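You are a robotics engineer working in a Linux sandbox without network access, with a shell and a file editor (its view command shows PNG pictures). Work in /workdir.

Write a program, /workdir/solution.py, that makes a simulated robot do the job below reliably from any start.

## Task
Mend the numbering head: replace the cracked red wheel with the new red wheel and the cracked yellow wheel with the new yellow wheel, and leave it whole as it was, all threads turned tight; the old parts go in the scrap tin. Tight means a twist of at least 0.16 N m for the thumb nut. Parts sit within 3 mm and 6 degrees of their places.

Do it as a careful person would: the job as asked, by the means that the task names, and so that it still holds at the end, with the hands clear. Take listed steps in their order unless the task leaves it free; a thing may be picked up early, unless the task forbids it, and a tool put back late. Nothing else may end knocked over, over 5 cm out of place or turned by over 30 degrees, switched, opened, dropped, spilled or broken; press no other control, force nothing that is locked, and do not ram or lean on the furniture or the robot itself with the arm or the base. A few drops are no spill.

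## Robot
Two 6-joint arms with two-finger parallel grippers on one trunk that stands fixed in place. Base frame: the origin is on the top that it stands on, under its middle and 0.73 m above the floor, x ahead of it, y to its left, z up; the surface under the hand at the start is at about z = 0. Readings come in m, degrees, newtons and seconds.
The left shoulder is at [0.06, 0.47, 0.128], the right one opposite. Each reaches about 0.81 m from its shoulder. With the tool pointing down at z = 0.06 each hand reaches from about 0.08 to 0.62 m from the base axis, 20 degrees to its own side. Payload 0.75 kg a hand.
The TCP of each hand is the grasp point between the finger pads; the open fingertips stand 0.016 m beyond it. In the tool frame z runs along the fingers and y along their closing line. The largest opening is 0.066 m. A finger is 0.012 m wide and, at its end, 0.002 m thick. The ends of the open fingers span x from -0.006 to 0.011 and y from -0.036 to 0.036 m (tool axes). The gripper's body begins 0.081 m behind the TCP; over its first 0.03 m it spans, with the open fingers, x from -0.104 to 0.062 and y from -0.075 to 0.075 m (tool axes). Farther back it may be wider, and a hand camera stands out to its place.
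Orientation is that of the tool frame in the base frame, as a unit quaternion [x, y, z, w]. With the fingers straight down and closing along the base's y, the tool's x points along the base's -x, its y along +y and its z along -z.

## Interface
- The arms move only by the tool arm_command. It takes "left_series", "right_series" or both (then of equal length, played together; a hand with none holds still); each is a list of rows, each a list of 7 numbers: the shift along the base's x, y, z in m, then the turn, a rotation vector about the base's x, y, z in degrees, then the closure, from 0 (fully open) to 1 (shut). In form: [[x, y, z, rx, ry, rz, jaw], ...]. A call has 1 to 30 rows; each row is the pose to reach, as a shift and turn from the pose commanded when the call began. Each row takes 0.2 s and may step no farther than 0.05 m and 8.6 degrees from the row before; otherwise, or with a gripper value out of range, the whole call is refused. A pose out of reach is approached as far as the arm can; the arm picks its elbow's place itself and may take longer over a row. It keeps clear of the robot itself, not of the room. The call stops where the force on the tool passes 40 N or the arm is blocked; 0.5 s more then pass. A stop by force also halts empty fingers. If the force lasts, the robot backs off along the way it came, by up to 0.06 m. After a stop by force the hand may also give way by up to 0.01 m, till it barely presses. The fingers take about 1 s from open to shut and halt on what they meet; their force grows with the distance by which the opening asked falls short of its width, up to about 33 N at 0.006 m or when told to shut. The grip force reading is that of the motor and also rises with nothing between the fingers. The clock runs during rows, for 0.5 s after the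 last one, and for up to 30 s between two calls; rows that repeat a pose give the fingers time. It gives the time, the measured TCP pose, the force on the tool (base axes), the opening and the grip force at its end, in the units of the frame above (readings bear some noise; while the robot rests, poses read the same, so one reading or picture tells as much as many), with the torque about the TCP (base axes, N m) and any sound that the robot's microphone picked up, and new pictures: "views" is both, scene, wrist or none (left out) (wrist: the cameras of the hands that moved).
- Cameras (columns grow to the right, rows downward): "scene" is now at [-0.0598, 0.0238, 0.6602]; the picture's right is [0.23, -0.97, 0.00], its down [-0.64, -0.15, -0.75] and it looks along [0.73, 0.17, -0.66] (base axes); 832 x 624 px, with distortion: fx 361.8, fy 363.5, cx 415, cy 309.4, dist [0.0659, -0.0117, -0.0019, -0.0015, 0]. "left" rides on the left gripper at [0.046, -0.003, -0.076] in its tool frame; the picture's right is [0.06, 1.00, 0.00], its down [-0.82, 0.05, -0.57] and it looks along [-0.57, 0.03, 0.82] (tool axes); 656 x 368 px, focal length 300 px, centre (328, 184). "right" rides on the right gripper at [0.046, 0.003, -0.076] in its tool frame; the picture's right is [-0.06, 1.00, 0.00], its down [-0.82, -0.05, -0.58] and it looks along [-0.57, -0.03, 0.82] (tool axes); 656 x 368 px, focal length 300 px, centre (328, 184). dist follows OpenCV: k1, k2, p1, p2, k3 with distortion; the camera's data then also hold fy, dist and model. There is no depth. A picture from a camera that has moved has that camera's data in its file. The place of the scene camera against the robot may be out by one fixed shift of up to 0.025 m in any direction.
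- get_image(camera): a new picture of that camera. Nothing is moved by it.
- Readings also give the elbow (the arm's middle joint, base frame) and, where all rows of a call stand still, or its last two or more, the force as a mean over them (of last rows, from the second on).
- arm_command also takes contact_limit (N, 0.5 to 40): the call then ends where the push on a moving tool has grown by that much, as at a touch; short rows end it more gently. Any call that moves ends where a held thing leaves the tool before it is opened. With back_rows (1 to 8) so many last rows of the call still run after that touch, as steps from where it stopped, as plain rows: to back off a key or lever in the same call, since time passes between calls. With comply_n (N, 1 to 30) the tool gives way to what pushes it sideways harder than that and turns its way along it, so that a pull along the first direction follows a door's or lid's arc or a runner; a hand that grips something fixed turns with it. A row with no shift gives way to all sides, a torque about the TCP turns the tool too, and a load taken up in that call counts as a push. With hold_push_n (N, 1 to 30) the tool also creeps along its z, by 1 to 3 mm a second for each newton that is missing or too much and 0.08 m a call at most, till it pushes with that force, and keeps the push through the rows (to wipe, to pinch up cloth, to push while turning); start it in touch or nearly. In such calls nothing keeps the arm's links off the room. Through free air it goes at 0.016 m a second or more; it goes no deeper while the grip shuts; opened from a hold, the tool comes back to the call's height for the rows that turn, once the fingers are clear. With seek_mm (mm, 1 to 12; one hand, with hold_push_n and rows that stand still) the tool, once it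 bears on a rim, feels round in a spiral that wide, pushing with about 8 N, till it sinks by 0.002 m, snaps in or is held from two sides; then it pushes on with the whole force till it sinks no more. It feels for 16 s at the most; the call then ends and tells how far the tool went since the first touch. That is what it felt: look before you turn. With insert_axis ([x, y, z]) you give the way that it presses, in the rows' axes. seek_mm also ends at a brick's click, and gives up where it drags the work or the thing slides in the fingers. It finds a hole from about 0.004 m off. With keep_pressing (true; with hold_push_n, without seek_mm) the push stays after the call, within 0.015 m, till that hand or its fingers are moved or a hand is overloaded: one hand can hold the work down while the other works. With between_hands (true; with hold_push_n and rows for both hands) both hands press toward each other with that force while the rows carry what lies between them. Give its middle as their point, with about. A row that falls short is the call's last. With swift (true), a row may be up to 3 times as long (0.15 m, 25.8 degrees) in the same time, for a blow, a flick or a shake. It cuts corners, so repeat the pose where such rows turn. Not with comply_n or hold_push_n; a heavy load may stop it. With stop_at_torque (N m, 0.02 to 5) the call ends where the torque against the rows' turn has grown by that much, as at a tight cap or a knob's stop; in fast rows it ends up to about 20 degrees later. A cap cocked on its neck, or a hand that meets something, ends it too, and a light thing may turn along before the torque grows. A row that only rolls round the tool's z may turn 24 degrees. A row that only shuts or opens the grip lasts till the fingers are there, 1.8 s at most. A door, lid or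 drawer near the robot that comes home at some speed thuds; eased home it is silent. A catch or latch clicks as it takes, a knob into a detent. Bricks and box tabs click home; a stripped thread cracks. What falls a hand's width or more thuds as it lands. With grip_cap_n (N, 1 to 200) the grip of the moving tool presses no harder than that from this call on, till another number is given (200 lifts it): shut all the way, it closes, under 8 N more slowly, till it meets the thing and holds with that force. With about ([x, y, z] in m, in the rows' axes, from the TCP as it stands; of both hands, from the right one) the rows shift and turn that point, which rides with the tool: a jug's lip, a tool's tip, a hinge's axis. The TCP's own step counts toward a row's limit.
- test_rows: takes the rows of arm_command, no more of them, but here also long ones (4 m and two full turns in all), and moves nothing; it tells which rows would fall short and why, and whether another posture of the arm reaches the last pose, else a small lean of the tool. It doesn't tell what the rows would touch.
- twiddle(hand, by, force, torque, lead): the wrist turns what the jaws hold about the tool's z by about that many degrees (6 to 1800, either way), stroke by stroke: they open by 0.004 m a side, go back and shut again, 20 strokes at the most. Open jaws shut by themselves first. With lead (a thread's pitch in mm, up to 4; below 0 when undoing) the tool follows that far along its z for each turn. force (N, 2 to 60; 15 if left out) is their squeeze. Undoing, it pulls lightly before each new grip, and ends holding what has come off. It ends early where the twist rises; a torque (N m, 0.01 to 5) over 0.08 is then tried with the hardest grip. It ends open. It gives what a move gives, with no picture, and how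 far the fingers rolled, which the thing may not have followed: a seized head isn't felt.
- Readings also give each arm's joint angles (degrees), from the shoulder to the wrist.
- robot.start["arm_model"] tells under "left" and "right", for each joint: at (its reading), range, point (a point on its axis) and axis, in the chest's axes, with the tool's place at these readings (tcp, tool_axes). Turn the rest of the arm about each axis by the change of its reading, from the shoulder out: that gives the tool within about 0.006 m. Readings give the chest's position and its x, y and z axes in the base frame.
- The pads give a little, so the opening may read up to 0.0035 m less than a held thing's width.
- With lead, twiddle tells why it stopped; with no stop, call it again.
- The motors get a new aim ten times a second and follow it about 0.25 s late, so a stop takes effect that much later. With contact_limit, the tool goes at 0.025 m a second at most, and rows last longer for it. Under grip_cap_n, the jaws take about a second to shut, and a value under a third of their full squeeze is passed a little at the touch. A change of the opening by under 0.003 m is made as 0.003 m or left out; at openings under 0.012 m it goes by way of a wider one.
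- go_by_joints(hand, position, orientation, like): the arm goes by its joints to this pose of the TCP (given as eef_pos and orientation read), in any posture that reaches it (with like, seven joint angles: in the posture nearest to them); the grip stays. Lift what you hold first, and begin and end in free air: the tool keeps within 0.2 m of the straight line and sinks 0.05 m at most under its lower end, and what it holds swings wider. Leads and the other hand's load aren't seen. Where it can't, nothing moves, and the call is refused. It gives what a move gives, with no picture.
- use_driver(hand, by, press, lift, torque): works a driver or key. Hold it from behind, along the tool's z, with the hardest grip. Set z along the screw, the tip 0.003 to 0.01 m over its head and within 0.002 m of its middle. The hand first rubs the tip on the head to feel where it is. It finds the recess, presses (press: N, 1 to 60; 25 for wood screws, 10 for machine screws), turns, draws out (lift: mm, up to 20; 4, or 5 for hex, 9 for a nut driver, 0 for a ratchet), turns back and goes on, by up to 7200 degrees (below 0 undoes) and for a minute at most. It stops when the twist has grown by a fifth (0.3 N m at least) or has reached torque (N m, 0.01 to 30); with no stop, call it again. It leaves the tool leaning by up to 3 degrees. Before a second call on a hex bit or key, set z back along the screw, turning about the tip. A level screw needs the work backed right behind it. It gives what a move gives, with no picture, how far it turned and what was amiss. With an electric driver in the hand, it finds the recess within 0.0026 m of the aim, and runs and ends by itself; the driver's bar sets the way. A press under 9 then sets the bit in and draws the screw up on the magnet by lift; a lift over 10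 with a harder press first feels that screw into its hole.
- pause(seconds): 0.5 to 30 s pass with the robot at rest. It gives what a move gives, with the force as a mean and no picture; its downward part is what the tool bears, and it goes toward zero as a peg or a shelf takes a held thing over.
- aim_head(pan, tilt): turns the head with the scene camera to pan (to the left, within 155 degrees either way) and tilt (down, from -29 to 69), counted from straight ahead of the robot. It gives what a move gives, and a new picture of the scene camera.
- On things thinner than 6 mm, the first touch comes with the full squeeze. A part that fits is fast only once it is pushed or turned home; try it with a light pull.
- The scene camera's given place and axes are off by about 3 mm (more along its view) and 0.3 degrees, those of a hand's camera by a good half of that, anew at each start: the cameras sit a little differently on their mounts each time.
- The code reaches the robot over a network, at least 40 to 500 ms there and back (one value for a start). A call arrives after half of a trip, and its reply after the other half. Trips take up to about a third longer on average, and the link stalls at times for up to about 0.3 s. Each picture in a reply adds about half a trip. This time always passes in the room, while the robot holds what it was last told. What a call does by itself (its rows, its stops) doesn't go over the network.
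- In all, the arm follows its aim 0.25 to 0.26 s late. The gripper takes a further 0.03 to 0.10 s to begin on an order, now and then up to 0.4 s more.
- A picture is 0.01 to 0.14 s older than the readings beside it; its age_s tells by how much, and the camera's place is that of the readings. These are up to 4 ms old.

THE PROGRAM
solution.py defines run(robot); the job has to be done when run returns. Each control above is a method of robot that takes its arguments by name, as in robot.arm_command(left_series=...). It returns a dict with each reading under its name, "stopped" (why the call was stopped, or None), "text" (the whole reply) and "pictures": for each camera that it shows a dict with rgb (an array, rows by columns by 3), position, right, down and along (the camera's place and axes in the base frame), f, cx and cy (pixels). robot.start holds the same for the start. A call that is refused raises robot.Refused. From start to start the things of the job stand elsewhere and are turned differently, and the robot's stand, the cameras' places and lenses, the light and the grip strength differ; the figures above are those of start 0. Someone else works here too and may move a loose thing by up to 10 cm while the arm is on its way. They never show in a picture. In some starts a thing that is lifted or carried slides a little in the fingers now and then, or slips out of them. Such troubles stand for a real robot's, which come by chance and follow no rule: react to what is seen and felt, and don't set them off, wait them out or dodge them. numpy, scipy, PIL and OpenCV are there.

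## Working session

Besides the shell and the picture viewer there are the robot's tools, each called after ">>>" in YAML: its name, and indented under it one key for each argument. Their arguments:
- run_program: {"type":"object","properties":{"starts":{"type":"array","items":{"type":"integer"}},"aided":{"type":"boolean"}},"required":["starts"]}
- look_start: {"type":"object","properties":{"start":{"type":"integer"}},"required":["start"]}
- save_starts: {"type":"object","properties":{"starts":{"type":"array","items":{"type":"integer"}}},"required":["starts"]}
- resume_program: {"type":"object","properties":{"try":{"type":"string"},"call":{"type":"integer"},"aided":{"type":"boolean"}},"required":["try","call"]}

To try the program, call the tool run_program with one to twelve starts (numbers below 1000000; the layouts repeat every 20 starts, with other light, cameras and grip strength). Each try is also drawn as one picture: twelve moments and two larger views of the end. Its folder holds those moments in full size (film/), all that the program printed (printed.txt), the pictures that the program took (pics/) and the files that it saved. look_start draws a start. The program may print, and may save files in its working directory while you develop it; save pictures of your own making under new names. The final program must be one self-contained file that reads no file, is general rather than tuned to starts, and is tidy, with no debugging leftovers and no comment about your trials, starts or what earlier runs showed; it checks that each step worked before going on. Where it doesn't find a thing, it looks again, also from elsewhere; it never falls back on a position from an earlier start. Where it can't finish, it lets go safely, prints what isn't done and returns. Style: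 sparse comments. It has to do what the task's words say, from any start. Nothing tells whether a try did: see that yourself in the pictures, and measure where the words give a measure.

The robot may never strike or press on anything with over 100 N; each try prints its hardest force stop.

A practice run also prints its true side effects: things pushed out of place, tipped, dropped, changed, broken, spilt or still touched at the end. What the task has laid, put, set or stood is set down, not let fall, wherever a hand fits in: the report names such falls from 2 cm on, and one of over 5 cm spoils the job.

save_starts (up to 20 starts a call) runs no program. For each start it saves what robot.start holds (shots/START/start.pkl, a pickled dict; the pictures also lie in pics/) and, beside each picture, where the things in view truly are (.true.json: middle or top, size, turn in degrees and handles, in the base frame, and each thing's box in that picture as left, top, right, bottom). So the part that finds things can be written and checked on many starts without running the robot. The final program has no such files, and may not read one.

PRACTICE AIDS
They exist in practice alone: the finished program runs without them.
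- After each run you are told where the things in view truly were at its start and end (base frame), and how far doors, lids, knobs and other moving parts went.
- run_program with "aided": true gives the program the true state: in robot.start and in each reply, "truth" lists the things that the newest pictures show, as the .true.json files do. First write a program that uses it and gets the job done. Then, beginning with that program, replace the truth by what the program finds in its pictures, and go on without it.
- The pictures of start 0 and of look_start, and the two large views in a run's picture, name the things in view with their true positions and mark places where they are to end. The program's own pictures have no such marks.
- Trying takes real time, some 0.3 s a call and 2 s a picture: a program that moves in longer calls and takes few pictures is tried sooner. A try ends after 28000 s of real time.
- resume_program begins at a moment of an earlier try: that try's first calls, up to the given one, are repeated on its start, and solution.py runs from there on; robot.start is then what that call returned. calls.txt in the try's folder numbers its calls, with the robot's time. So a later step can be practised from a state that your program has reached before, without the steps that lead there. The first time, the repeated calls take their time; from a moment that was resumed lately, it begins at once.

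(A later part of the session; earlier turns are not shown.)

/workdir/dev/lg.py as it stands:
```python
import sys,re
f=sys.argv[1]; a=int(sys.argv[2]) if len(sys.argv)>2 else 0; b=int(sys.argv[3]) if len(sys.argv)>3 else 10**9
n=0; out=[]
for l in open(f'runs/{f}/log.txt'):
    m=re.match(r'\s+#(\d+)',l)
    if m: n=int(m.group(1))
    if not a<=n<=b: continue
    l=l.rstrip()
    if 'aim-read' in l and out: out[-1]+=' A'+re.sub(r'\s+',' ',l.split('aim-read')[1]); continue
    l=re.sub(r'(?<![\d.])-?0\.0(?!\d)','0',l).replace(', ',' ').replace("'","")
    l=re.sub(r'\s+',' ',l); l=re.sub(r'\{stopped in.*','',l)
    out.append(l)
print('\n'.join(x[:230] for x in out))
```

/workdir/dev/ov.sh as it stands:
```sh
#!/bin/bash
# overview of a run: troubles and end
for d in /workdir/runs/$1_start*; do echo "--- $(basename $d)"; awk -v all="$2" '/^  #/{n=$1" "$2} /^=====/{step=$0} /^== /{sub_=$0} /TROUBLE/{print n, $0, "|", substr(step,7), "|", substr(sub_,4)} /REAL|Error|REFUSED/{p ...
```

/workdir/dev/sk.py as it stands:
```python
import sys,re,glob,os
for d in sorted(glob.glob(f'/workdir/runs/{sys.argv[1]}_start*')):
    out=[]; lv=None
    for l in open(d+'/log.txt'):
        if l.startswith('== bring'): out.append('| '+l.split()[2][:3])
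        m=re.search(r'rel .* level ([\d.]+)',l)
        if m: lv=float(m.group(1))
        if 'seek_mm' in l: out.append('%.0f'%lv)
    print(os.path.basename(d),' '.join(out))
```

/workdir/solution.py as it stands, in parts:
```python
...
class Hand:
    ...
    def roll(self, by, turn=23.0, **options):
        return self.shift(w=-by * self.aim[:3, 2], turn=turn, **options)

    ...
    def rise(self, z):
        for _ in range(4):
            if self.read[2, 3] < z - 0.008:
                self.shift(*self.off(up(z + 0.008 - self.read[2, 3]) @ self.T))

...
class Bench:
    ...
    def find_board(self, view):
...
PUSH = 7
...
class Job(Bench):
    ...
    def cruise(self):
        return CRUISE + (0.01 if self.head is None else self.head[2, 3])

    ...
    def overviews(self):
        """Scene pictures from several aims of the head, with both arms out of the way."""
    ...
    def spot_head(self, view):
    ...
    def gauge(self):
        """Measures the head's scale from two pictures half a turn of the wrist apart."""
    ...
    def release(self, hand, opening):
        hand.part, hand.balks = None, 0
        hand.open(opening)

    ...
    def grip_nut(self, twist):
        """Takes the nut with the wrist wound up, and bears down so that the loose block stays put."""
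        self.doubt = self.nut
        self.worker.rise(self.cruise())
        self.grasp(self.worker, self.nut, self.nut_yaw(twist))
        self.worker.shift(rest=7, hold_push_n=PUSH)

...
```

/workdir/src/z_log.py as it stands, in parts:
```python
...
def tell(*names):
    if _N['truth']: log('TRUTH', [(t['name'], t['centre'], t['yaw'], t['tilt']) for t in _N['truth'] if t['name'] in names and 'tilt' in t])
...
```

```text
truly, at the end (base frame, m): white wheel middle [0.306, 0.015, 0.046], turned -87.0 degrees; red wheel middle [0.306, 0.014, 0.06], turned -86.0 degrees; blue wheel middle [0.306, 0.015, 0.073], turned -87.0 degrees; yellow wheel middle [0.306, 0.014, 0.087], turned -87.0 degrees; end plate middle [0.306, 0.007, 0.098], turned -87.0 degrees; thumb nut middle [0.306, 0.014, 0.111], turned 94.0 degrees; cracked red wheel middle [0.369, -0.165, 0.021], turned -177.0 degrees; cracked yellow wheel middle [0.373, -0.212, 0.021], turned -177.0 degrees; scrap tin top [0.369, -0.186, 0.014], turned -87.0 degrees; library seal press lever middle [0.23, 0.467, 0.132], turned to -0.0 degrees (shut 0.0, open 26.0); library seal press seal die middle [0.257, 0.468, 0.058], slid to -0.0 (shut 0.0, open 0.016); library seal press middle [0.257, 0.468, 0.049], turned -87.0 degrees; coin counting bank zero key middle [0.464, 0.535, 0.079], slid to -0.0 (shut 0.0, open 0.003); hole punch lever middle [0.224, 0.657, 0.074], turned to -0.0 degrees (shut 0.0, open 20.0); numbering press knob middle [0.313, -0.68, 0.074], turned to -0.0 degrees (shut 0.0, open 18.0); postage printer print key middle [0.568, -0.456, 0.129], slid to -0.0 (shut 0.0, open 0.003)
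truly, parts that move: postage printer print key slides from 0 (shut) to 3 (open) mm: -0 at the start, -0 to -0 on the way, -0 at the end; numbering press knob turns from 0 (shut) to 18 (open) degrees: -0 at the start, -0 to -0 on the way, -0 at the end; sleeve heat sealer bar turns from 0 (shut) to 24 (open) degrees: -0 at the start, -0 to -0 on the way, -0 at the end; library seal press lever turns from 0 (shut) to 26 (open) degrees: -0 at the start, -0 to -0 on the way, -0 at the end; library seal press seal die slides from 0 (shut) to 16 (open) mm: -0 at the start, -0 to -0 on the way, -0 at the end; coin counting bank zero key slides from 0 (shut) to 3 (open) mm: -0 at the start, -0 to -0 on the way, -0 at the end; hole punch lever turns from 0 (shut) to 20 (open) degrees: -0 at the start, -0 to -0 on the way, -0 at the end; hole punch punch pin slides from 0 (shut) to 14 (open) mm: -0 at the start, -0 to -0 on the way, -0 at the end

start 40: the program ran to its end; ended at 838 s after 557 calls; force stops 0; side effects: none; picture: runs/021_start40/film.png
truly, at the start (base frame, m): white wheel middle [0.35, 0.026, 0.047], turned -95.0 degrees; red wheel middle [0.379, 0.148, 0.018], turned -86.0 degrees; blue wheel middle [0.35, 0.026, 0.073], turned -95.0 degrees; yellow wheel middle [0.493, 0.319, 0.018], turned 40.0 degrees; end plate middle [0.35, 0.019, 0.098], turned -95.0 degrees; thumb nut middle [0.35, 0.026, 0.111], turned -95.0 degrees; cracked red wheel middle [0.35, 0.026, 0.06], turned -95.0 degrees; cracked yellow wheel middle [0.35, 0.026, 0.086], turned -95.0 degrees; scrap tin top [0.386, -0.185, 0.015], turned -95.0 degrees; scrap tin middle [0.386, -0.185, 0.022], turned -95.0 degrees; service block middle [0.35, 0.026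, 0.063], turned -95.0 degrees; grey baize board middle [0.35, 0.026, 0.005], turned -95.0 degrees; leaflet middle [0.594, -0.156, 0.131], turned -91.0 degrees; library seal press lever middle [0.339, 0.484, 0.132], turned to -0.0 degrees (shut 0.0, open 26.0); sleeve heat sealer bar middle [0.628, 0.228, 0.096], turned to -0.0 degrees (shut 0.0, open 24.0); library seal press seal die middle [0.366, 0.482, 0.058], slid to -0.0 (shut 0.0, open 0.016)
truly, at the end (base frame, m): white wheel middle [0.351, 0.025, 0.047], turned -94.0 degrees; red wheel middle [0.351, 0.025, 0.06], turned -95.0 degrees; blue wheel middle [0.351, 0.025, 0.073], turned -95.0 degrees; yellow wheel middle [0.351, 0.025, 0.086], turned -95.0 degrees; end plate middle [0.35, 0.018, 0.098], turned -95.0 degrees; thumb nut middle [0.351, 0.025, 0.111], turned -159.0 degrees; cracked red wheel middle [0.393, -0.158, 0.022], turned -113.0 degrees; cracked yellow wheel middle [0.389, -0.206, 0.022], turned -149.0 degrees; scrap tin top [0.387, -0.186, 0.015], turned -95.0 degrees; library seal press lever middle [0.339, 0.484, 0.132], turned to -0.0 degrees (shut 0.0, open 26.0); library seal press seal die middle [0.366, 0.482, 0.058], slid to -0.0 (shut 0.0, open 0.016); library seal press middle [0.366, 0.482, 0.05], turned -95.0 degrees; numbering press knob middle [0.259, -0.663, 0.075], turned to -0.0 degrees (shut 0.0, open 18.0); hole punch lever middle [0.361, 0.673, 0.075], turned to -0.0 degrees (shut 0.0, open 20.0); postage printer print key middle [0.543, -0.478, 0.13], slid to -0.0 (shut 0.0, open 0.003); numbering press middle [0.263, -0.664, 0.043], turned -95.0 degrees
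truly, parts that move: library seal press lever turns from 0 (shut) to 26 (open) degrees: -0 at the start, -0 to -0 on the way, -0 at the end; sleeve heat sealer bar turns from 0 (shut) to 24 (open) degrees: -0 at the start, -0 to -0 on the way, -0 at the end; library seal press seal die slides from 0 (shut) to 16 (open) mm: -0 at the start, -0 to -0 on the way, -0 at the end; hole punch lever turns from 0 (shut) to 20 (open) degrees: -0 at the start, -0 to -0 on the way, -0 at the end; numbering press knob turns from 0 (shut) to 18 (open) degrees: -0 at the start, -0 to -0 on the way, -0 at the end; postage printer print key slides from 0 (shut) to 3 (open) mm: -0 at the start, -0 to -0 on the way, -0 at the end; coin counting bank zero key slides from 0 (shut) to 3 (open) mm: -0 at the start, -0 to -0 on the way, -0 at the end
```

```bash
cd /workdir && cp -r src src_021 && bash dev/ov.sh 021; cat runs/021_*/printed.txt | head
```

```text
--- 021_start40
#248 374 TROUBLE the cracked red wheel is not where it was | scrap the cracked red wheel | grasp cracked red wheel right 18
#557 838 REAL 1845.246 CPU 21.685 11:40:53
--- 021_start41
#539 825 REAL 1989.399 CPU 20.928 11:42:27
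--- 021_start43
#461 670 TROUBLE the thumb nut slipped from the fingers | tighten the thumb nut | bring thumb nut
#590 887 REAL 2171.665 CPU 22.07 11:45:26
--- 021_start44
#524 636 REAL 1586.983 CPU 20.48 11:34:31
--- 021_start45
#460 567 TROUBLE something is in the way of the left hand | put on the end plate | grasp end plate left 0
#631 796 REAL 2047.997 CPU 24.31 11:42:15
--- 021_start46
#530 642 REAL 1615.157 CPU 21.094 11:36:09
--- 021_start48
#128 169 TROUBLE the thumb nut slipped from the fingers | take off the thumb nut | put aside thumb nut
#534 681 REAL 1862.14 CPU 20.803 11:39:06
--- 021_start49
#227 294 TROUBLE the cracked yellow wheel slipped from the fingers | scrap the cracked yellow wheel | scrap cracked yellow wheel
#476 599 TROUBLE the end plate slipped from the fingers | put on the end plate | bring end plate
#674 881 REAL 2264.33 CPU 26.712 11:48:11
--- 021_start51
#613 805 REAL 2191.912 CPU 21.867 11:45:34
--- 021_start56
#570 673 REAL 1768.051 CPU 21.137 11:39:51
--- 021_start57
#119 166 TROUBLE the fingers missed the thumb nut | take off the thumb nut | grasp thumb nut left -123.201
#625 849 REAL 2107.151 CPU 22.766 11:45:12
--- 021_start58
#289 387 TROUBLE the red wheel is not where it was | put on the red wheel | grasp red wheel left -18
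#335 510 TROUBLE the red wheel does not go down the shaft | put on the red wheel | bring red wheel
#597 866 REAL 2140.172 CPU 24.298 11:43:26
```

```bash
cd /workdir && python dev/lg.py 021_start45 450 472 | cut -c1-200; echo; python dev/lg.py 021_start57 100 128 | cut -c1-200
```

```text
 #451 560 L (4r [5.3 -28.7 -10.2 0.5 1.2 24.3]) > p [312.1 272.5 174.4] z [1.2 -1.9] y-60.2 F [-1.3 1.4 -1.3] T-0.01 w62.9/0 A [ 0.77 -1.89 -2.84] [-0.34 0.36 0.13]
 #452 561 L (4r [2.4 -5.1 -94.0 -0.4 0.2 0.2]) > p [318.4 263.3 86.8] z [1.9 -2.4] y-60.1 F [0.6 -0.3 1.7] T0.02 w62.9/0 A [-3.11 2.19 -9.2 ] [-0.14 1.27 0.24]
 see 453 end plate q0.83 [311.2 271.4 7.1 0.4 -0.7 -59.7]
 #454 562 L (2r [-3.6 2.5 -41.0 0.1 0.8 0.3]) > p [312.1 264.7 46.4] z [1.0 -2.7] y-59.5 F [1.0 0 1.6] T0.02 w62.9/0 A [-0.4 3.26 -9.84] [ 0.22 1.14 -0.04]
 see 455 end plate q0.79 [312.6 271.1 4.3 -1.7 1.3 -59.5]
 #456 563 L (1r [2.8 1.2 -21.5 0.3 0 0]) > p [314.3 265.0 23.6] z [1.2 -2.5] y-59.5 F [0.6 -0.4 1.5] T0.01 w62.9/0 A [ 0.22 4.2 -8.56] [ 0.4 1.4 -0.03]
 #457 564 L (1r [0.9 1.0 0 0.2 0.2 0]) > p [314.2 265.2 22.6] z [1.0 -2.6] y-60.0 F [0.9 -0.9 3.9] T-0.04 w62.9/0 A [ 1.27 4.98 -7.56] [0.64 1.47 0.49]
 #458 565 L (1r [1.0 0.8 0 0.2 0.1 0.4]) > p [313.7 266.9 22.4] z [0.8 -2.0] y-59.8 F [-0.7 -0.2 4.4] T-0.03 w62.9/0 A [ 2.8 4.09 -7.36] [0.34 1.32 0.78]
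 #459 566 L (1r [1.5 -0.6 0 -0.2 -0.1 0.3]) > p [313.7 267.0 22.4] z [0.8 -1.9] y-59.8 F [-2.3 -0.4 5.9] T-0.02 w62.9/0 A [ 4.26 3.36 -7.36] [-0.04 1.17 1.09]
 #460 567 L (1r [1.5 -0.7 0 -0.3 -0.2 0.3]) > p [314.1 267.0 22.7] z [0.5 -2.3] y-59.1 F [-4.4 1.6 10.5] T0.03 w62.6/0 A [ 5.32 2.64 -7.66] [0.01 0.78 0.63]
TROUBLE something is in the way of the left hand
===== put on the end plate
 #461 568 L (1r [0 0 0 0 0 0]) > p [314.1 267.0 22.7] z [0.4 -2.3] y-59.1 F [-4.9 1.3 9.6] T0.05 w62.6/0 A [ 5.32 2.64 -7.66] [0.05 0.63 0.64]
 #462 569 L (6r [0 0 158.5 0 0 0]) > p [317.3 267.5 169.3] z [-0.4 -1.7] y-58.8 F [-0.3 -0.5 -0.8] T-0.02 w62.9/0 A [2.12 2.14 4.2 ] [-0.55 -0.22 0.4 ]
===== put on the end plate
 #463 571 L (1r [-17.6 25.0 3.9 -0.6 -1.4 0]) > p [301.8 289.4 180.4] z [1.5 -2.4] y-58.3 F [0.5 -0.7 0.8] T0.05 w66.0/0 A [-0.02 5.21 -3.05] [-0.4 0.32 -0.13]
 places end plate [(0.71 [311.4 272.3]) (0.34 [322.4 252.7]) (0.3 [295.4 299.3]) (0.26 [259.9 175.5])]
 see 464 end plate q0.83 [311.6 271.3 6.4 0.3 -0.8 -60.1]
 grip 0 room 0.027
== grasp end plate left 0
 #465 573 L (1r [12.8 -23.3 -7.2 0.2 0.4 -1.8]) > p [312.7 274.1 173.4] z [1.4 -2.2] y-59.6 F [-0.9 1.5 -0.9] T0.04 w62.9/0 A [ 1.88 -2.79 -3.3 ] [-0.41 0.65 -0.57]
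 #466 574 L (4r [1.6 -6.8 -93.5 0 0.3 -0.4]) > p [316.1 267.3 85.7] z [1.7 -3.0] y-60.0 F [-0.7 -0.7 0.9] T0.04 w62.9/0 A [ 0.1 -2.79 -9.14] [ 0.3 1.33 -0.6 ]
 see 467 end plate q0.83 [311.6 271.6 6.7 -0.1 -0.1 -59.7]
 #468 576 L (2r [-1.3 -0.7 -40.4 0.6 0.7 0.3]) > p [316.0 263.0 45.7] z [1.0 -2.3] y-60.2 F [1.0 0.7 0.9] T0.01 w62.9/0 A [-1.12 0.83 -9.56] [ 0.21 1.31 -0.14]
 #469 576 L (1r [-1.2 3.0 -2.5 0 0.1 0.4]) > p [314.0 264.3 43.0] z [0.8 -2.2] y-60.0 F [1.0 0 0.9] T-0.02 w62.9/0 A [-0.36 2.5 -9.41] [0.11 1.21 0.13]
 see 470 end plate q0.78 [311.6 271.2 6.0 -0.7 0.5 -59.5]
 #471 578 L (1r [0.5 1.6 -16.6 -0.1 -0.1 0.4]) > p [314.4 264.5 27.5] z [1.1 -2.4] y-59.7 F [0.9 -0.5 -0.1] T-0.01 w62.9/0 A [ -0.3 3.91 -10.49] [0.19 1.44 0.28]
 #472 578 L (1r [0.1 1.4 -1.9 0.1 0.2 0.2]) > p [314.1 265.8 23.9] z [0.9 -2.3] y-59.7 F [0.7 -0.1 0.2] T0.02 w62.9/0 A [ 0.12 4.06 -8.75] [0.13 1.42 0.47]

 #100 141 L (2r [0 0 0 0 0 0]) > p [323.7 64.7 127.2] z [3.4 1.1] y147.0 F [-0.5 0.3 0.7] T0.02 w25.4/33 {grip_cap_n: 40} A [-3.19 -2.68 33.89] [-0.7 -0.65 0.26]
 taken [-1.0 0 -21.6 -0.1 0 123.3]
 #101 143 L (8r [0 0 0 0 0 0]) > p [323.7 64.7 127.2] z [3.4 1.1] y147.0 F [-2.1 2.9 8.0] T0.02 w25.4/32 {hold_push_n: 7} A [-3.19 -2.68 33.89] [-0.7 -0.65 0.26]
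 #102 147 L (14r [0 0 0 -22.3 -2.4 311.2]) > p [324.3 64.6 128.0] z [3.7 1.1] y98.0 F [-0.4 0.9 5.8] T-0.07 w25.2/33 {hold_push_n: 7} A [-3.79 -2.58 33.09] [-0.71 -0.45 1.3 ]
 #103 148 L (1r [0 0 4.0 0 0 0]) > p [324.3 64.6 128.1] z [3.7 1.1] y98.4 F [0.5 0.3 0.3] T-0.03 w25.2/32 A [-3.79 -2.58 36.99] [-0.69 -0.44 0.81]
 #104 149 L (1r [0 0 4.0 0 0 0]) > p [324.3 64.7 128.3] z [3.6 1.2] y98.6 F [2.1 -3.3 -5.7] T-0.01 w25.0/33 A [-3.79 -2.68 40.79] [-0.76 -0.53 0.65]
 #105 150 L (1r [0 0 4.0 0 0 0]) > p [323.6 65.8 129.0] z [3.4 1.5] y98.5 F [0.6 -0.7 -8.5] T0.01 w25.0/33 A [-3.09 -3.81 44.09] [-1.07 -0.72 0.71]
 #106 151 L (1r [0 0 -4.0 0 0 0]) > p [323.6 65.4 128.8] z [3.3 1.7] y98.6 F [-0.4 -1.6 -6.6] T0.02 w25.0/33 A [-3.09 -3.41 40.29] [-1.3 -0.82 0.63]
 #107 152 L (1r [0 0 0 0 0 0]) > p [323.4 67.0 128.8] z [3.2 2.1] y98.6 F [-0.6 0.8 -2.1] T-0.04 w39.1/0 A [-2.89 -5.01 40.29] [-1.7 -0.93 0.61]
 #108 153 L (2r [0 0 51.4 0 0 0]) > p [324.4 66.3 174.5] z [3.0 2.6] y99.3 F [-1.1 0 -0.2] T0.02 w39.1/0 A [-3.89 -4.31 45.96] [-2.15 -1.13 -0.14]
== grasp thumb nut left -123.201
 #109 157 L (14r [0 0 0 22.3 2.4 -311.5]) > p [325.1 64.8 178.3] z [3.1 2.2] y148.0 F [0.4 0 -0.9] T0.03 w39.1/0 A [-4.59 -2.81 42.16] [-1.69 -0.93 -1.03]
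 #110 158 L (1r [0 0 -6.1 -0.7 -0.4 -1.0]) > p [325.5 63.6 169.5] z [3.3 1.6] y146.2 F [1.3 -2.9 1.2] T0.04 w39.1/0 A [-5.04 -1.61 44.82] [-1.98 -1.18 -0.28]
 see 111 head q0.80 [323.9 64.1 7.0 0.1 0.3 -90.2]
 head [324.1 64.8 7.0 0 0 -90.2] skew [-3.56 0.86 0.04]
 see 111 thumb nut q0.81 [324.6 64.3 106.4 0.1 -0.2 -80.6]
 on shaft thumb nut 103.758 -0.378 0.663
 #112 159 L (1r [-1.2 1.0 -22.5 -0.4 -0.2 -0.1]) > p [324.2 64.8 147.5] z [3.4 1.5] y145.9 F [1.4 -2.6 0.7] T0.00 w39.1/0 A [-4.89 -1.78 44.37] [-2.17 -1.16 0.03]
 see 113 head q0.79 [323.6 65.0 8.7 0 0.1 -90.6]
 head [323.6 65.2 8.7 0 0 -90.6] skew [-3.49 0.91 0.04]
 see 113 thumb nut q0.82 [324.1 64.3 107.9 0 0 -101.0]
 on shaft thumb nut 103.624 -0.429 1.005
 #114 160 L (1r [-0.5 0.4 -16.3 -0.3 0 -0.1]) > p [324.0 63.9 133.8] z [3.7 0.7] y145.7 F [1.7 -2.5 0.9] T0.05 w39.1/0 A [-5.17 -0.5 41.79] [-1.65 -0.9 0.18]
 #115 161 L (1r [-0.3 1.1 -3.3 0.4 0.2 0.1]) > p [322.8 66.3 127.7] z [3.5 0.8] y145.6 F [1.3 -1.8 -0.7] T0.02 w39.1/0 A [-4.27 -1.76 44.63] [-1.43 -0.87 0.38]
 #116 162 L (1r [0.7 -0.9 0 0.3 0.1 0.2]) > p [322.1 67.7 128.2] z [3.3 1.4] y145.7 F [-0.5 0.5 -0.5] T-0.05 w39.1/0 A [-2.85 -4.05 44.13] [-1.71 -1.01 0.44]
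 #117 163 L (1r [1.3 -2.1 0 -0.2 -0.1 0.1]) > p [323.0 66.3 131.4] z [3.6 1.1] y145.7 F [-0.5 2.0 -0.4] T-0.02 w39.1/0 A [-2.43 -4.74 40.93] [-1.59 -0.85 0.53]
 #118 164 L (1r [0.5 -0.9 -1.0 0.1 0.1 0.1]) > p [323.1 65.7 132.4] z [3.5 1.0] y145.8 F [-1.8 1.4 -0.6] T-0.04 w39.1/0 A [-1.98 -5.04 38.89] [-1.41 -0.76 0.51]
 #119 166 L (2r [0 0 0 0 0 0]) > p [323.0 64.3 135.4] z [3.5 0.6] y145.9 F [-1.4 2.3 0.1] T0.00 w0/26 {grip_cap_n: 40} A [-1.88 -3.64 35.89] [-1.04 -0.75 0.41]
TROUBLE the fingers missed the thumb nut
===== take off the thumb nut
 #120 168 L (1r [0 0 0 0 0 0]) > p [324.8 63.8 135.6] z [4.0 0.5] y146.0 F [-0.3 0.7 0.5] T-0.05 w37.0/0 A [-3.68 -3.14 35.69] [-0.91 -0.32 0.27]
 #121 169 L (2r [0 0 46.1 0 0 0]) > p [324.6 65.3 172.7] z [3.3 1.5] y146.6 F [-0.4 1.2 -1.2] T0.00 w37.0/0 A [-3.48 -4.64 44.66] [-1.92 -0.96 -0.34]
 #122 171 L (8r [0 0 0 -13.2 1.3 175.9]) > p [324.7 63.1 177.8] z [3.6 0.8] y-38.2 F [0.2 -0.4 -0.9] T-0.04 w65.9/0 A [-3.58 -2.44 39.56] [-1.32 -0.73 0.93]
 #123 172 L (1r [-1.1 2.1 -4.1 0.2 0.1 1.2]) > p [324.4 63.8 174.7] z [3.3 0.9] y-36.7 F [0.2 -0.8 0.9] T-0.02 w65.9/0 A [-4.34 -0.99 38.53] [-1.08 -0.85 0.68]
 see 124 head q0.80 [325.0 65.8 6.2 -0.6 -0.6 -89.5]
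 head [323.7 64.5 6.2 0 0 -89.5] skew [-3.75 0.86 0.04]
 see 124 thumb nut q0.84 [324.0 64.3 103.7 0.2 -0.2 -100.8]
 on shaft thumb nut 101.805 -0.302 0.405
===== take off the thumb nut
== grasp thumb nut left -123.471
 #125 175 L (8r [0 0 0 12.9 -0.3 -176.1]) > p [325.0 64.5 172.9] z [3.5 1.3] y148.2 F [-0.1 -0.2 0.3] T0.00 w39.1/0 A [-4.94 -1.69 40.33] [-1.32 -0.71 -0.83]
 #126 176 L (1r [-1.3 0 -1.7 0.1 -0.1 -1.5]) > p [325.3 64.2 169.8] z [3.4 1.1] y146.4 F [1.6 -1.5 0.6] T0.05 w39.1/0 A [-6.54 -1.35 41.74] [-1.14 -0.83 -0.53]
 see 127 head q0.81 [323.7 65.0 6.8 0.1 -0.2 -90.0]
 head [323.9 64.5 6.8 0 0 -90.0] skew [-3.79 0.71 0.03]
 see 127 thumb nut q0.80 [324.5 64.0 107.3 0.1 0 -98.8]
 on shaft thumb nut 104.996 0.282 0.797
 #128 178 L (1r [-1.2 0.2 -21.8 0.3 -0.1 0.3]) > p [325.1 65.5 153.1] z [3.8 1.4] y146.1 F [0.9 -2.0 0.6] T0.00 w39.1/0 A [-7.56 -2.41 36.6 ] [-1.11 -0.62 0. ]
```

```bash
cd /workdir && python dev/lg.py 021_start58 298 345 | cut -c1-260; grep -h "^    head\|on shaft white" runs/021_start45/log.txt | awk '{print $2,$3,$7,$6}' | tr '\n' ';' | cut -c1-2500
```

```text
 #298 396 L (3r [-4.1 3.1 -84.6 -0.4 -0.1 -0.7]) > p [285.5 110.8 102.1] z [2.1 -2.6] y-0.5 F [0 -1.0 1.2] T0.03 w65.5/0 A [-1.88 2.53 -9.6 ] [-1.58 1.64 -0.68]
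 see 299 red wheel q0.75 [375.2 109.7 14.9 -1.2 -0.4 43.8]
 digits 0.747 0.159
 grip -18 room 0.043
== grasp red wheel left -18
 #300 398 L (3r [0 0 86.0 0 0 0]) > p [283.8 114.1 174.3] z [1.3 -1.1] y-0.3 F [0.2 0.2 -1.6] T0.01 w58.7/0 A [-0.18 -0.77 4.23] [-3.08 0.85 -0.77]
 #301 400 L (4r [93.2 -6.5 5.8 -1.1 0.2 26.1]) > p [372.5 104.0 185.6] z [2.7 -1.7] y24.8 F [-1.4 2.4 -0.2] T-0.01 w58.7/0 A [ 4.29 2.81 -1.23] [-2.99 0.53 0.17]
 #302 401 L (4r [3.8 3.0 -93.9 0.3 0.8 0.8]) > p [378.1 106.2 98.0] z [2.5 -1.9] y25.8 F [-0.1 0 0.8] T0.03 w58.7/0 A [ 2.49 3.66 -7.57] [-2.49 1.05 0.07]
 see 303 red wheel q0.80 [377.5 105.2 15.2 -1.3 -0.3 43.8]
 crack 0
 #304 403 L (2r [-0.6 -0.9 -43.0 0.5 0.6 0]) > p [378.4 105.0 54.8] z [2.0 -1.4] y26.0 F [-0.6 0.4 1.0] T-0.04 w58.7/0 A [ 1.59 3.97 -7.42] [-2.44 1.05 -0.15]
 see 305 red wheel q0.76 [377.2 104.4 14.0 -1.6 -0.7 43.9]
 crack 0
 #306 404 L (1r [-1.1 -0.6 -19.2 0.1 0.1 -0.1]) > p [378.2 104.9 35.5] z [2.0 -1.4] y26.0 F [-0.2 0 0.9] T0.01 w58.7/0 A [ 0.67 3.51 -7.37] [-2.32 1.14 -0.28]
 #307 405 L (1r [-0.9 -0.5 -1.0 0.1 0.1 -0.1]) > p [377.2 104.8 34.1] z [1.6 -1.5] y26.1 F [0.5 -0.3 0.4] T0.00 w58.7/0 A [ 0.73 3.14 -6.93] [-2.13 0.9 -0.5 ]
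 #308 407 L (2r [0 0 0 0 0 0]) > p [377.5 105.6 32.9] z [1.7 -1.1] y26.0 F [0.2 0 0.7] T0.01 w39.8/26 {grip_cap_n: 28} A [ 0.43 2.34 -5.73] [-2.49 0.94 -0.39]
 taken [-0.9 0 -18.9 -0.1 0 18.0]
== bring red wheel
 #309 409 L (6r [0 0 155.2 0 0 0]) > p [378.0 105.9 174.2] z [0.4 0.4] y26.3 F [0.1 -0.2 -0.7] T-0.03 w39.8/26 A [-0.07 2.04 8.2 ] [-4.07 -0.38 -0.7 ]
 #310 411 L (6r [0 0 0 1.6 -8.1 -127.6]) > p [376.2 103.0 177.8] z [-0.2 -4.0] y-101.9 F [1.1 -0.8 -0.9] T0.00 w39.8/26 A [1.73 4.94 4.6 ] [ 0.34 -0.92 -0.35]
 #311 413 L (5r [-159.9 -72.5 2.3 2.8 -2.0 0.4]) > p [217.3 35.0 184.6] z [2.9 -1.0] y-102.0 F [-0.9 1.5 -2.5] T-0.03 w39.8/26 A [0.74 0.44 0.14] [0.17 0.14 0.05]
 held [-1.1 -0.1 -20.0 -0.2 0 17.3] loose q0.77 [-1.0 0 -20.1 -0.6 -0.1 17.3]
 see 312 held red wheel q0.76 [218.0 36.4 164.6 -1.6 -0.7 -84.7]
 see 312 head q0.65 [304.7 18.5 16.1 -0.2 -0.6 -84.3]
 #313 414 L (3r [87.2 -22.8 -4.5 -0.7 1.6 1.1]) > p [304.1 12.1 184.1] z [1.4 -2.2] y-100.2 F [-2.1 3.4 -1.2] T0.06 w39.8/26 A [ 1.17 0.57 -3.83] [ 0.7 0.25 -0.64]
 #314 415 L (1r [0.4 0.1 -24.9 0.6 -0.1 -0.6]) > p [305.2 10.3 160.1] z [1.4 -2.2] y-100.9 F [0.3 -1.1 0.6] T0.01 w39.8/26 A [ 0.44 2.48 -4.7 ] [ 1.32 0.13 -0.56]
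 #315 416 L (1r [-0.6 1.6 -2.2 0.6 -0.1 0]) > p [305.4 11.2 158.3] z [1.4 -1.9] y-101.0 F [0.2 -1.4 0.6] T0.01 w39.8/26 A [-0.33 3.22 -5.08] [ 1.62 0.04 -0.5 ]
 held [-1.0 0 -20.3 -0.1 0 17.8] loose q0.71 [-1.0 0 -20.3 0.1 -0.5 18.0]
 see 316 held red wheel q0.71 [305.5 12.1 138.0 0.1 0.3 -83.2]
 #317 418 L (1r [-0.7 1.0 -12.9 0.3 -0.1 -0.3]) > p [305.0 12.5 145.0] z [1.4 -1.5] y-101.1 F [-0.1 -0.4 0.3] T0.03 w39.8/26 A [-0.67 2.91 -4.66] [ 1.5 -0.07 -0.64]
 #318 418 L (1r [-0.3 -0.1 -4.0 0 -0.1 -0.1]) > p [305.0 12.4 140.7] z [1.4 -1.5] y-101.1 F [1.3 -1.4 -0.3] T0.02 w39.8/26 A [-0.94 2.93 -4.36] [ 1.47 -0.14 -0.74]
 rel [0 0.4 105.2 0.1 0.1 0.2] level 108.916 seat 44.0
 #319 419 L (1r [-0.3 0 -4.0 0 -0.1 -0.1]) > p [306.8 13.2 136.9] z [1.9 -1.2] y-101.2 F [0.5 0.7 3.8] T0.00 w39.8/26 A [-3.02 2.11 -4.56] [ 1.16 0.32 -0.77]
 rel [-0.7 2.5 101.4 0.3 -0.4 0.1] level 104.989 seat 44.0
 #320 420 L (1r [0 0 -4.0 -0.2 0.2 -0.1]) > p [306.7 13.2 136.9] z [2.0 -1.6] y-101.3 F [-0.3 0.2 9.5] T0.01 w39.8/26 A [-2.92 2.11 -8.56] [ 1.33 0.63 -0.75]
 rel [-0.6 2.4 101.4 -0.1 -0.5 0] level 104.983 seat 44.0
 #321 437 L (4r [0 0 0 0 0 0]) > p [304.0 16.5 136.9] z [2.0 -2.2] y-102.2 F [-0.2 0.3 6.9] T0.04 w39.8/26 {hold_push_n: 6 seek_mm: 3} {the left tool went since the first touch: [-0.0027 0.0032 -0.0002]} A [-0.22 -1.19 -8.56] [1.9
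 #322 438 L (1r [0 0 -4.0 0.3 0.3 0.4]) > p [303.4 17.3 136.8] z [1.9 -2.0] y-101.4 F [0.7 0.5 4.6] T-0.01 w39.8/26 A [ 0.38 -1.99 -12.46] [ 2. 0.8 -0.15]
 rel [-4.9 -0.4 101.3 -0.4 -0.4 -0.1] level 104.872 seat 44.0
 #323 439 L (1r [0 0 -4.0 0.2 0.2 0.1]) > p [303.4 17.3 136.7] z [1.9 -2.0] y-101.4 F [-0.1 2.3 11.2] T-0.03 w39.8/26 A [ 0.38 -1.99 -16.36] [ 2.2 1. -0.09]
 rel [-4.9 -0.4 101.2 -0.4 -0.4 -0.1] level 104.769 seat 44.0
 #324 456 L (4r [0 0 0 0 0 0]) > p [300.1 19.8 136.6] z [1.2 -1.1] y-101.4 F [0.1 0.4 7.0] T0.03 w39.8/25 {hold_push_n: 6 seek_mm: 3} {the left tool went since the first touch: [-0.0032 0.0027 -0.0001]} A [ 3.68 -4.49 -16.26] [ 1.
 #325 457 L (1r [0 0 -4.0 -0.2 -0.2 0]) > p [301.6 18.0 136.6] z [1.5 -1.7] y-101.7 F [-1.3 0.8 4.9] T0.05 w39.8/26 A [ 2.18 -2.69 -20.26] [1.67 0.46 0.17]
 rel [-5.9 -2.3 101.1 -0.1 0 -0.4] level 104.669 seat 44.0
 #326 458 L (1r [0 0 -4.0 0.1 0 0.2]) > p [301.8 17.8 136.6] z [1.7 -2.0] y-101.8 F [-1.0 0.3 12.6] T0.03 w39.8/26 A [ 1.98 -2.49 -24.26] [2.05 0.61 0.43]
 rel [-5.5 -2.1 101.1 -0.5 -0.1 -0.4] level 104.663 seat 44.0
 #327 471 L (4r [0 0 0 0 0 0]) > p [310.5 23.4 136.4] z [1.5 -1.6] y-101.3 F [-0.3 0 6.9] T0.01 w39.8/26 {hold_push_n: 6 seek_mm: 4.5} {the left tool went since the first touch: [0.0084 0.0055 0]} A [ -6.72 -8.09 -24.06] [ 1.63 0.
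 #328 472 L (1r [0 0 -4.0 0 0 0]) > p [311.1 22.0 136.7] z [1.6 -1.9] y-101.3 F [-2.5 2.8 6.9] T-0.01 w39.8/26 A [ -7.32 -6.69 -28.36] [ 2. 0.49 -0.07]
 rel [-8.7 7.6 101.2 -0.4 0 0] level 104.768 seat 44.0
 #329 489 L (4r [0 0 0 0 0 0]) > p [299.3 17.4 136.2] z [2.0 -1.6] y-100.6 F [-0.2 1.0 7.2] T0.00 w39.6/26 {hold_push_n: 6 seek_mm: 4.5} {the left tool went since the first touch: [-0.0118 -0.0043 -0.0003]} A [ 4.48 -2.09 -27.86] 
 #330 490 L (1r [0 0 -4.0 0 0.2 -0.4]) > p [299.2 17.6 136.2] z [1.9 -2.0] y-101.1 F [3.1 -1.2 9.4] T0.01 w39.6/26 A [ 4.58 -2.29 -31.86] [ 2.07 1.03 -0.62]
 rel [-5.7 -4.6 100.7 -0.4 -0.4 0.2] level 104.252 seat 44.0
 #331 506 L (4r [0 0 0 0 0 0]) > p [283.7 11.3 136.5] z [2.1 -1.7] y-100.7 F [0.4 0.7 7.0] T-0.05 w39.6/26 {hold_push_n: 6 seek_mm: 6} {the left tool went since the first touch: [-0.0153 -0.0062 0]} A [ 20.08 4.01 -32.16] [ 1.76 1
 #332 507 L (1r [0 0 -4.0 0 0.3 -0.3]) > p [283.3 11.6 136.5] z [2.2 -2.1] y-101.0 F [4.6 -2.4 9.8] T0.01 w39.6/26 A [ 20.48 3.71 -36.16] [ 2.19 1.58 -1.09]
 rel [-1.4 -21.0 101.0 -0.5 -0.7 0.4] level 104.563 seat 44.0
 #333 508 L (1r [0 0 8.0 0 0 0]) > p [274.9 13.5 135.3] z [0.8 -1.0] y-101.3 F [-1.7 3.1 0.4] T0.01 w39.6/26 A [ 28.88 1.81 -26.96] [ 1.07 0.23 -0.78]
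 #334 509 L (1r [2.8 -0.6 8.0 0 0 0]) > p [275.5 12.8 141.6] z [0.7 -0.8] y-101.4 F [-1.8 3.0 -1.9] T0.04 w39.6/26 A [ 31.08 1.87 -25.26] [ 0.89 0.09 -0.62]
 #335 510 L (1r [2.6 -0.4 8.0 0 0 0]) > p [275.8 11.6 149.4] z [0.6 -0.7] y-101.7 F [-1.0 2.3 -1.4] T0.01 w39.6/26 A [ 33.38 2.67 -25.06] [ 0.8 0.01 -0.37]
TROUBLE the red wheel does not go down the shaft
===== put on the red wheel
 #336 511 L (2r [0 0 0 0 0 0]) > p [276.3 11.4 150.5] z [0.7 -0.8] y-101.7 F [-1.6 3.4 -1.2] T0.00 w39.6/25 A [ 32.88 2.87 -26.16] [ 0.89 0.09 -0.37]
== put aside red wheel
 #337 512 L (2r [0 0 37.6 0 0 0]) > p [276.9 9.8 187.2] z [0.7 -0.8] y-101.7 F [-2.4 3.8 -0.6] T0.02 w39.6/26 A [ 32.28 4.47 -25.22] [ 0.89 0.09 -0.37]
 #338 514 L (4r [14.4 125.3 -7.1 -1.2 -0.5 11.7]) > p [294.1 133.0 179.8] z [1.3 -1.5] y-90.3 F [1.8 -2.8 0.2] T-0.01 w39.6/26 A [ 29.52 6.57 -24.89] [ 0.56 0.12 -0.06]
 held [-1.2 0 -19.4 -0.3 0 18.1] loose q0.71 [-0.8 0.2 -19.7 -2.9 -0.9 18.5]
 see 339 held red wheel q0.67 [294.0 134.2 160.4 0.4 0.2 -72.2]
 bare 339 0 0.986
 #340 516 L (3r [87.2 2.1 0.3 0 -0.4 0.3]) > p [376.1 137.7 182.5] z [1.7 -1.9] y-89.8 F [-1.7 2.0 -1.1] T0.04 w39.6/26 A [ 34.76 3.97 -27.26] [ 0.94 0.11 -0.31]
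 #341 517 L (5r [4.5 -2.2 -102.4 0.6 -0.2 -0.2]) > p [382.6 132.3 84.8] z [2.3 -2.1] y-90.1 F [1.0 -0.1 0.3] T0.03 w39.6/26 A [ 32.72 7.16 -32.01] [ 1.73 0.49 -0.19]
 #342 518 L (2r [-1.1 2.4 -36.2 0.8 0.3 0.1]) > p [381.4 135.9 47.5] z [2.3 -1.4] y-90.3 F [-0.1 -0.8 0.7] T0.02 w39.6/26 A [ 32.85 5.95 -30.94] [1.76 0.87 0.1 ]
 #343 520 L (8r [0 0 -30.0 0 0 0]) > p [379.1 138.6 33.4] z [1.8 -0.8] y-90.3 F [-1.3 1.9 -0.4] T0.01 w39.6/26 {contact_limit: 5} stopped in row 7 (left hand): the force on the tool changed by as much as was asked; the commanded p
 down -1.258 [379.0 139.9 14.0 0.1 -0.1 -72.2]
 #344 522 L (1r [0 0 0 0 0 0]) > p [378.9 139.0 33.4] z [1.7 -0.7] y-90.2 F [-1.2 1.5 -0.3] T0.00 w55.6/0 A [ 0.2 -0.4 0. ] [ 1.11 0.22 -0.07]
 #345 523 L (2r [0 0 48.0 0 0 0]) > p [379.2 138.7 71.6] z [1.0 0.2] y-90.2 F [-0.8 -0.2 -1.5] T-0.01 w55.6/0 A [-0.1 -0.1 9.8] [ 0.22 -0.5 -0.08]
[318.1, 84.6, -84.4] 0.0,;[318.8, 84.1, -84.1] 0.0,;[319.9, 82.2, -83.9] 0.0,;[319.3, 82.9, -84.1] 0.0,;[319.3, 83.0, -84.1] 0.0,;[319.4, 82.8, -84.1] 0.0,;[319.3, 83.1, -84.1] 0.0,;[319.3, 83.1, -84.0] 0.0,;[319.0, 82.9, -84.4] 0.0,;[319.2, 82.5, -84.0] 0.0,;[318.7, 82.8, -84.3] 0.0,;[319.4, 82.5, -84.2] 0.0,;[319.4, 83.1, -84.0] 0.0,;[319.6, 82.7, -84.0] 0.0,;[319.5, 83.2, -84.0] 0.0,;[319.3, 82.6, -84.0] 0.0,;[319.1, 82.6, -84.5] 0.0,;[319.1, 83.0, -84.4] 0.0,;[319.1, 83.4, -84.3] 0.0,;[318.1, 85.5, -84.4] 0.0,;[318.9, 84.6, -84.2] 0.0,;[318.5, 84.2, -84.6] 0.0,;[318.5, 83.8, -84.6] 0.0,;[319.0, 83.8, -84.4] 0.0,;[318.4, 83.3, -84.5] 0.0,;[319.0, 83.2, -84.3] 0.0,;[318.9, 83.4, -84.4] 0.0,;[318.2, 85.0, -84.4] 0.0,;[318.8, 84.5, -84.5] 0.0,;[318.7, 84.2, -84.1] 0.0,;[317.7, 84.1, -84.5] 0.0,;shaft white 0.27 2.592;[319.3, 83.6, -84.5] 0.0,;[319.2, 83.2, -84.5] 0.0,;[319.3, 83.5, -84.4] 0.0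,;[318.9, 83.2, -84.4] 0.0,;[317.8, 83.5, -84.5] 0.0,;[317.9, 83.1, -84.4] 0.0,;[317.0, 83.1, -84.5] 0.0,;[317.9, 82.9, -84.4] 0.0,;[317.4, 82.9, -84.7] 0.0,;[318.2, 82.7, -84.6] 0.0,;[317.2, 82.3, -84.8] 0.0,;[318.0, 82.3, -84.5] 0.0,;[322.1, 78.8, -90.0] 0.0,;[322.7, 79.9, -90.2] 0.0,;[322.7, 79.6, -90.1] 0.0,;[322.8, 79.5, -90.2] 0.0,;[322.6, 79.3, -90.3] 0.0,;[323.4, 79.1, -90.3] 0.0,;[323.1, 79.2, -90.1] 0.0,;
```

```bash
cd /workdir && for d in runs/021_start*; do echo -n "$(basename $d): "; tail -60 $d/log.txt | grep "hold_push_n" | grep "'2r'" | sed 's/.* y\(-\?[0-9.]*\) F.* T\(-\?[0-9.]*\) w\([0-9.]*\)\/\([0-9]*\).*/\2(\1)/' | tr '\n' ' '; tail -30 $d/log.txt | grep "hold_push_n" | tail -1 | sed 's/.* w\([0-9.]*\)\/\([0-9]*\).*/grip \2/'; done; python dev/sk.py 021 | cut -c1-220
```

```text
021_start40: 0.23(171.9) 0.27(169.8) 0.28(168.1) 0.32(166.0) grip 33
021_start41: 0.22(-2.5) 0.21(-4.5) 0.28(-6.4) 0.28(-8.4) 0.29(-10.4) 0.33(-12.2) grip 33
021_start43: 0.23(-172.1) 0.26(-173.7) 0.27(-175.8) 0.28(-177.6) 0.30(-179.8) grip 33
021_start44: 0.29(-172.8) 0.26(-174.7) 0.30(-177.0) 0.32(-178.7) grip 33
021_start45: 0.34(91.8) 0.35(90.0) grip 33
021_start46: 0.33(97.5) 0.29(95.1) grip 33
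021_start48: 0.13(-45.0) 0.05(-46.9) 0.07(-49.0) 0.12(-51.1) 0.15(-52.8) 0.20(-54.6) 0.18(-56.8) 0.25(-58.8) 0.25(-60.8) 0.25(-62.7) 0.28(-65.0) grip 33
021_start49: 0.22(13.5) 0.21(11.7) 0.24(9.8) 0.22(7.8) 0.27(6.0) 0.28(3.8) 0.32(1.7) grip 33
021_start51: 0.17(-54.7) 0.23(-56.5) 0.28(-58.6) 0.27(-60.4) 0.31(-62.6) grip 33
021_start56: 0.24(70.0) 0.25(68.3) 0.27(66.6) 0.30(64.6) 0.33(62.8) grip 33
021_start57: 0.32(-120.5) 0.36(-122.4) grip 33
021_start58: 0.30(-124.1) 0.35(-125.6) grip 33
021_start40 | red 107 | blu 96 | yel 97 | end | thu 107
021_start41 | red 106 | blu 96 | yel 96 | end | thu 107
021_start43 | red 96 | blu | yel 108 97 | end 105 | thu | thu 105
021_start44 | red 107 | blu 106 95 | yel | end 96 | thu
021_start45 | red 106 94 | blu 107 96 | yel 97 | end 97 | thu
021_start46 | red 106 95 | blu 107 96 | yel 95 | end | thu
021_start48 | red 95 | blu 96 | yel 96 | end 106 95 | thu
021_start49 | red 106 95 | blu 108 97 | yel 85 | end | end | thu 107 105
021_start51 | red 106 94 | blu 107 | yel 97 85 | end | thu 105
021_start56 | red 95 | blu 96 | yel | end 95 | thu
021_start57 | red 108 96 | blu 96 | yel 96 | end | thu 105
021_start58 | red 105 105 105 105 104 | red 104 | blu | yel 95 | end 96 | thu
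```

```bash
cd /workdir && cat src/[a-e]_*.py src/z_log.py > solution.py && cat >> solution.py <<'E'
def _run(robot):
    job = Job(robot)
    job.stack = [job.white, job.red, job.blue, job.yellow, job.plate, job.nut]
    any(job.find_board(v) and job.spot_head(v) for v in job.overviews())
    job.gauge()
    hand = job.worker
    job.grip_nut(0)
    out = []
    for k in range(40):
        hand.roll(1.0, rest=2, hold_push_n=PUSH)
        if k % 4 == 3:
            robot.get_image(camera=hand.side); tell('thumb nut', 'service block')
        out.append(round(float(hand.torque[2]), 2))
    print(out)
    job.release(hand, 0.04); hand.rise(job.cruise())
E
```

```text
(no output)
```

>>> resume_program:
  try: "021_start48"
  call: 534
  aided: true

```text
start 48: the program ran to its end; ended at 761 s after 76 calls; force stops 0; side effects: none; picture: runs/022_start48/film.png
truly, at the start (base frame, m): white wheel middle [0.319, 0.208, 0.046], turned -92.0 degrees; red wheel middle [0.424, 0.326, 0.017], turned -106.0 degrees; blue wheel middle [0.319, 0.208, 0.074], turned -92.0 degrees; yellow wheel middle [0.438, 0.455, 0.017], turned 58.0 degrees; end plate middle [0.318, 0.2, 0.1], turned -92.0 degrees; thumb nut middle [0.319, 0.208, 0.113], turned -92.0 degrees; cracked red wheel middle [0.319, 0.208, 0.06], turned -92.0 degrees; cracked yellow wheel middle [0.319, 0.208, 0.088], turned -92.0 degrees; scrap tin top [0.362, -0.002, 0.013], turned -92.0 degrees; numbering press knob middle [0.261, -0.486, 0.073], turned to -0.0 degrees (shut 0.0, open 18.0); postcard bundle middle [0.562, -0.513, 0.053], turned -111.0 degrees; numbering press middle [0.264, -0.486, 0.041], turned -92.0 degrees; postcard bundle middle [0.551, -0.502, 0.031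], turned -85.0 degrees; postage printer print key middle [0.535, -0.286, 0.128], slid to -0.0 (shut 0.0, open 0.003); postcard bundle middle [0.556, -0.507, 0.009], turned -102.0 degrees; postage printer middle [0.548, -0.287, 0.061], turned -92.0 degrees
truly, at the end (base frame, m): white wheel middle [0.318, 0.208, 0.046], turned -92.0 degrees; red wheel middle [0.319, 0.207, 0.06], turned -94.0 degrees; blue wheel middle [0.318, 0.207, 0.074], turned -94.0 degrees; yellow wheel middle [0.319, 0.207, 0.088], turned -94.0 degrees; end plate middle [0.318, 0.2, 0.1], turned -91.0 degrees; thumb nut middle [0.318, 0.207, 0.113], turned -151.0 degrees; cracked red wheel middle [0.364, 0.026, 0.02], turned -111.0 degrees; cracked yellow wheel middle [0.364, -0.026, 0.02], turned -109.0 degrees; scrap tin top [0.362, -0.003, 0.013], turned -92.0 degrees; service block middle [0.318, 0.207, 0.063], turned -93.0 degrees; grey baize board middle [0.319, 0.208, 0.004], turned -92.0 degrees; numbering press knob middle [0.261, -0.486, 0.073], turned to -0.0 degrees (shut 0.0, open 18.0); numbering press middle [0.264, -0.486, 0.041], turned -92.0 degrees; scrap tin middle [0.362, -0.003, 0.02], turned -92.0 degrees; leaflet middle [0.575, 0.069, 0.122], turned -87.0 degrees; postage printer print key middle [0.535, -0.286, 0.128], slid to -0.0 (shut 0.0, open 0.003)
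truly, parts that move: numbering press knob turns from 0 (shut) to 18 (open) degrees: -0 at the start, -0 to -0 on the way, -0 at the end; postage printer print key slides from 0 (shut) to 3 (open) mm: -0 at the start, -0 to -0 on the way, -0 at the end; library seal press lever turns from 0 (shut) to 26 (open) degrees: -0 at the start, -0 to -0 on the way, -0 at the end; library seal press seal die slides from 0 (shut) to 16 (open) mm: -0 at the start, -0 to -0 on the way, -0 at the end; sleeve heat sealer bar turns from 0 (shut) to 24 (open) degrees: -0 at the start, -0 to -0 on the way, -0 at the end
[-0.24, -0.25, -0.23, -0.22, -0.18, -0.17, -0.18, -0.11, -0.16, -0.09, -0.11, -0.03, -0.04, -0.05, -0.16, -0.16, -0.25, -0.3, -0.29, -0.28, -0.23, -0.25, -0.26, -0.22, -0.24, -0.23, -0.22, -0.16, -0.13, -0.15, -0.16, -0.13, -0.12, -0.08, -0.07, -0.07, -0.05, -0.06, -0.07, -0.03]
```

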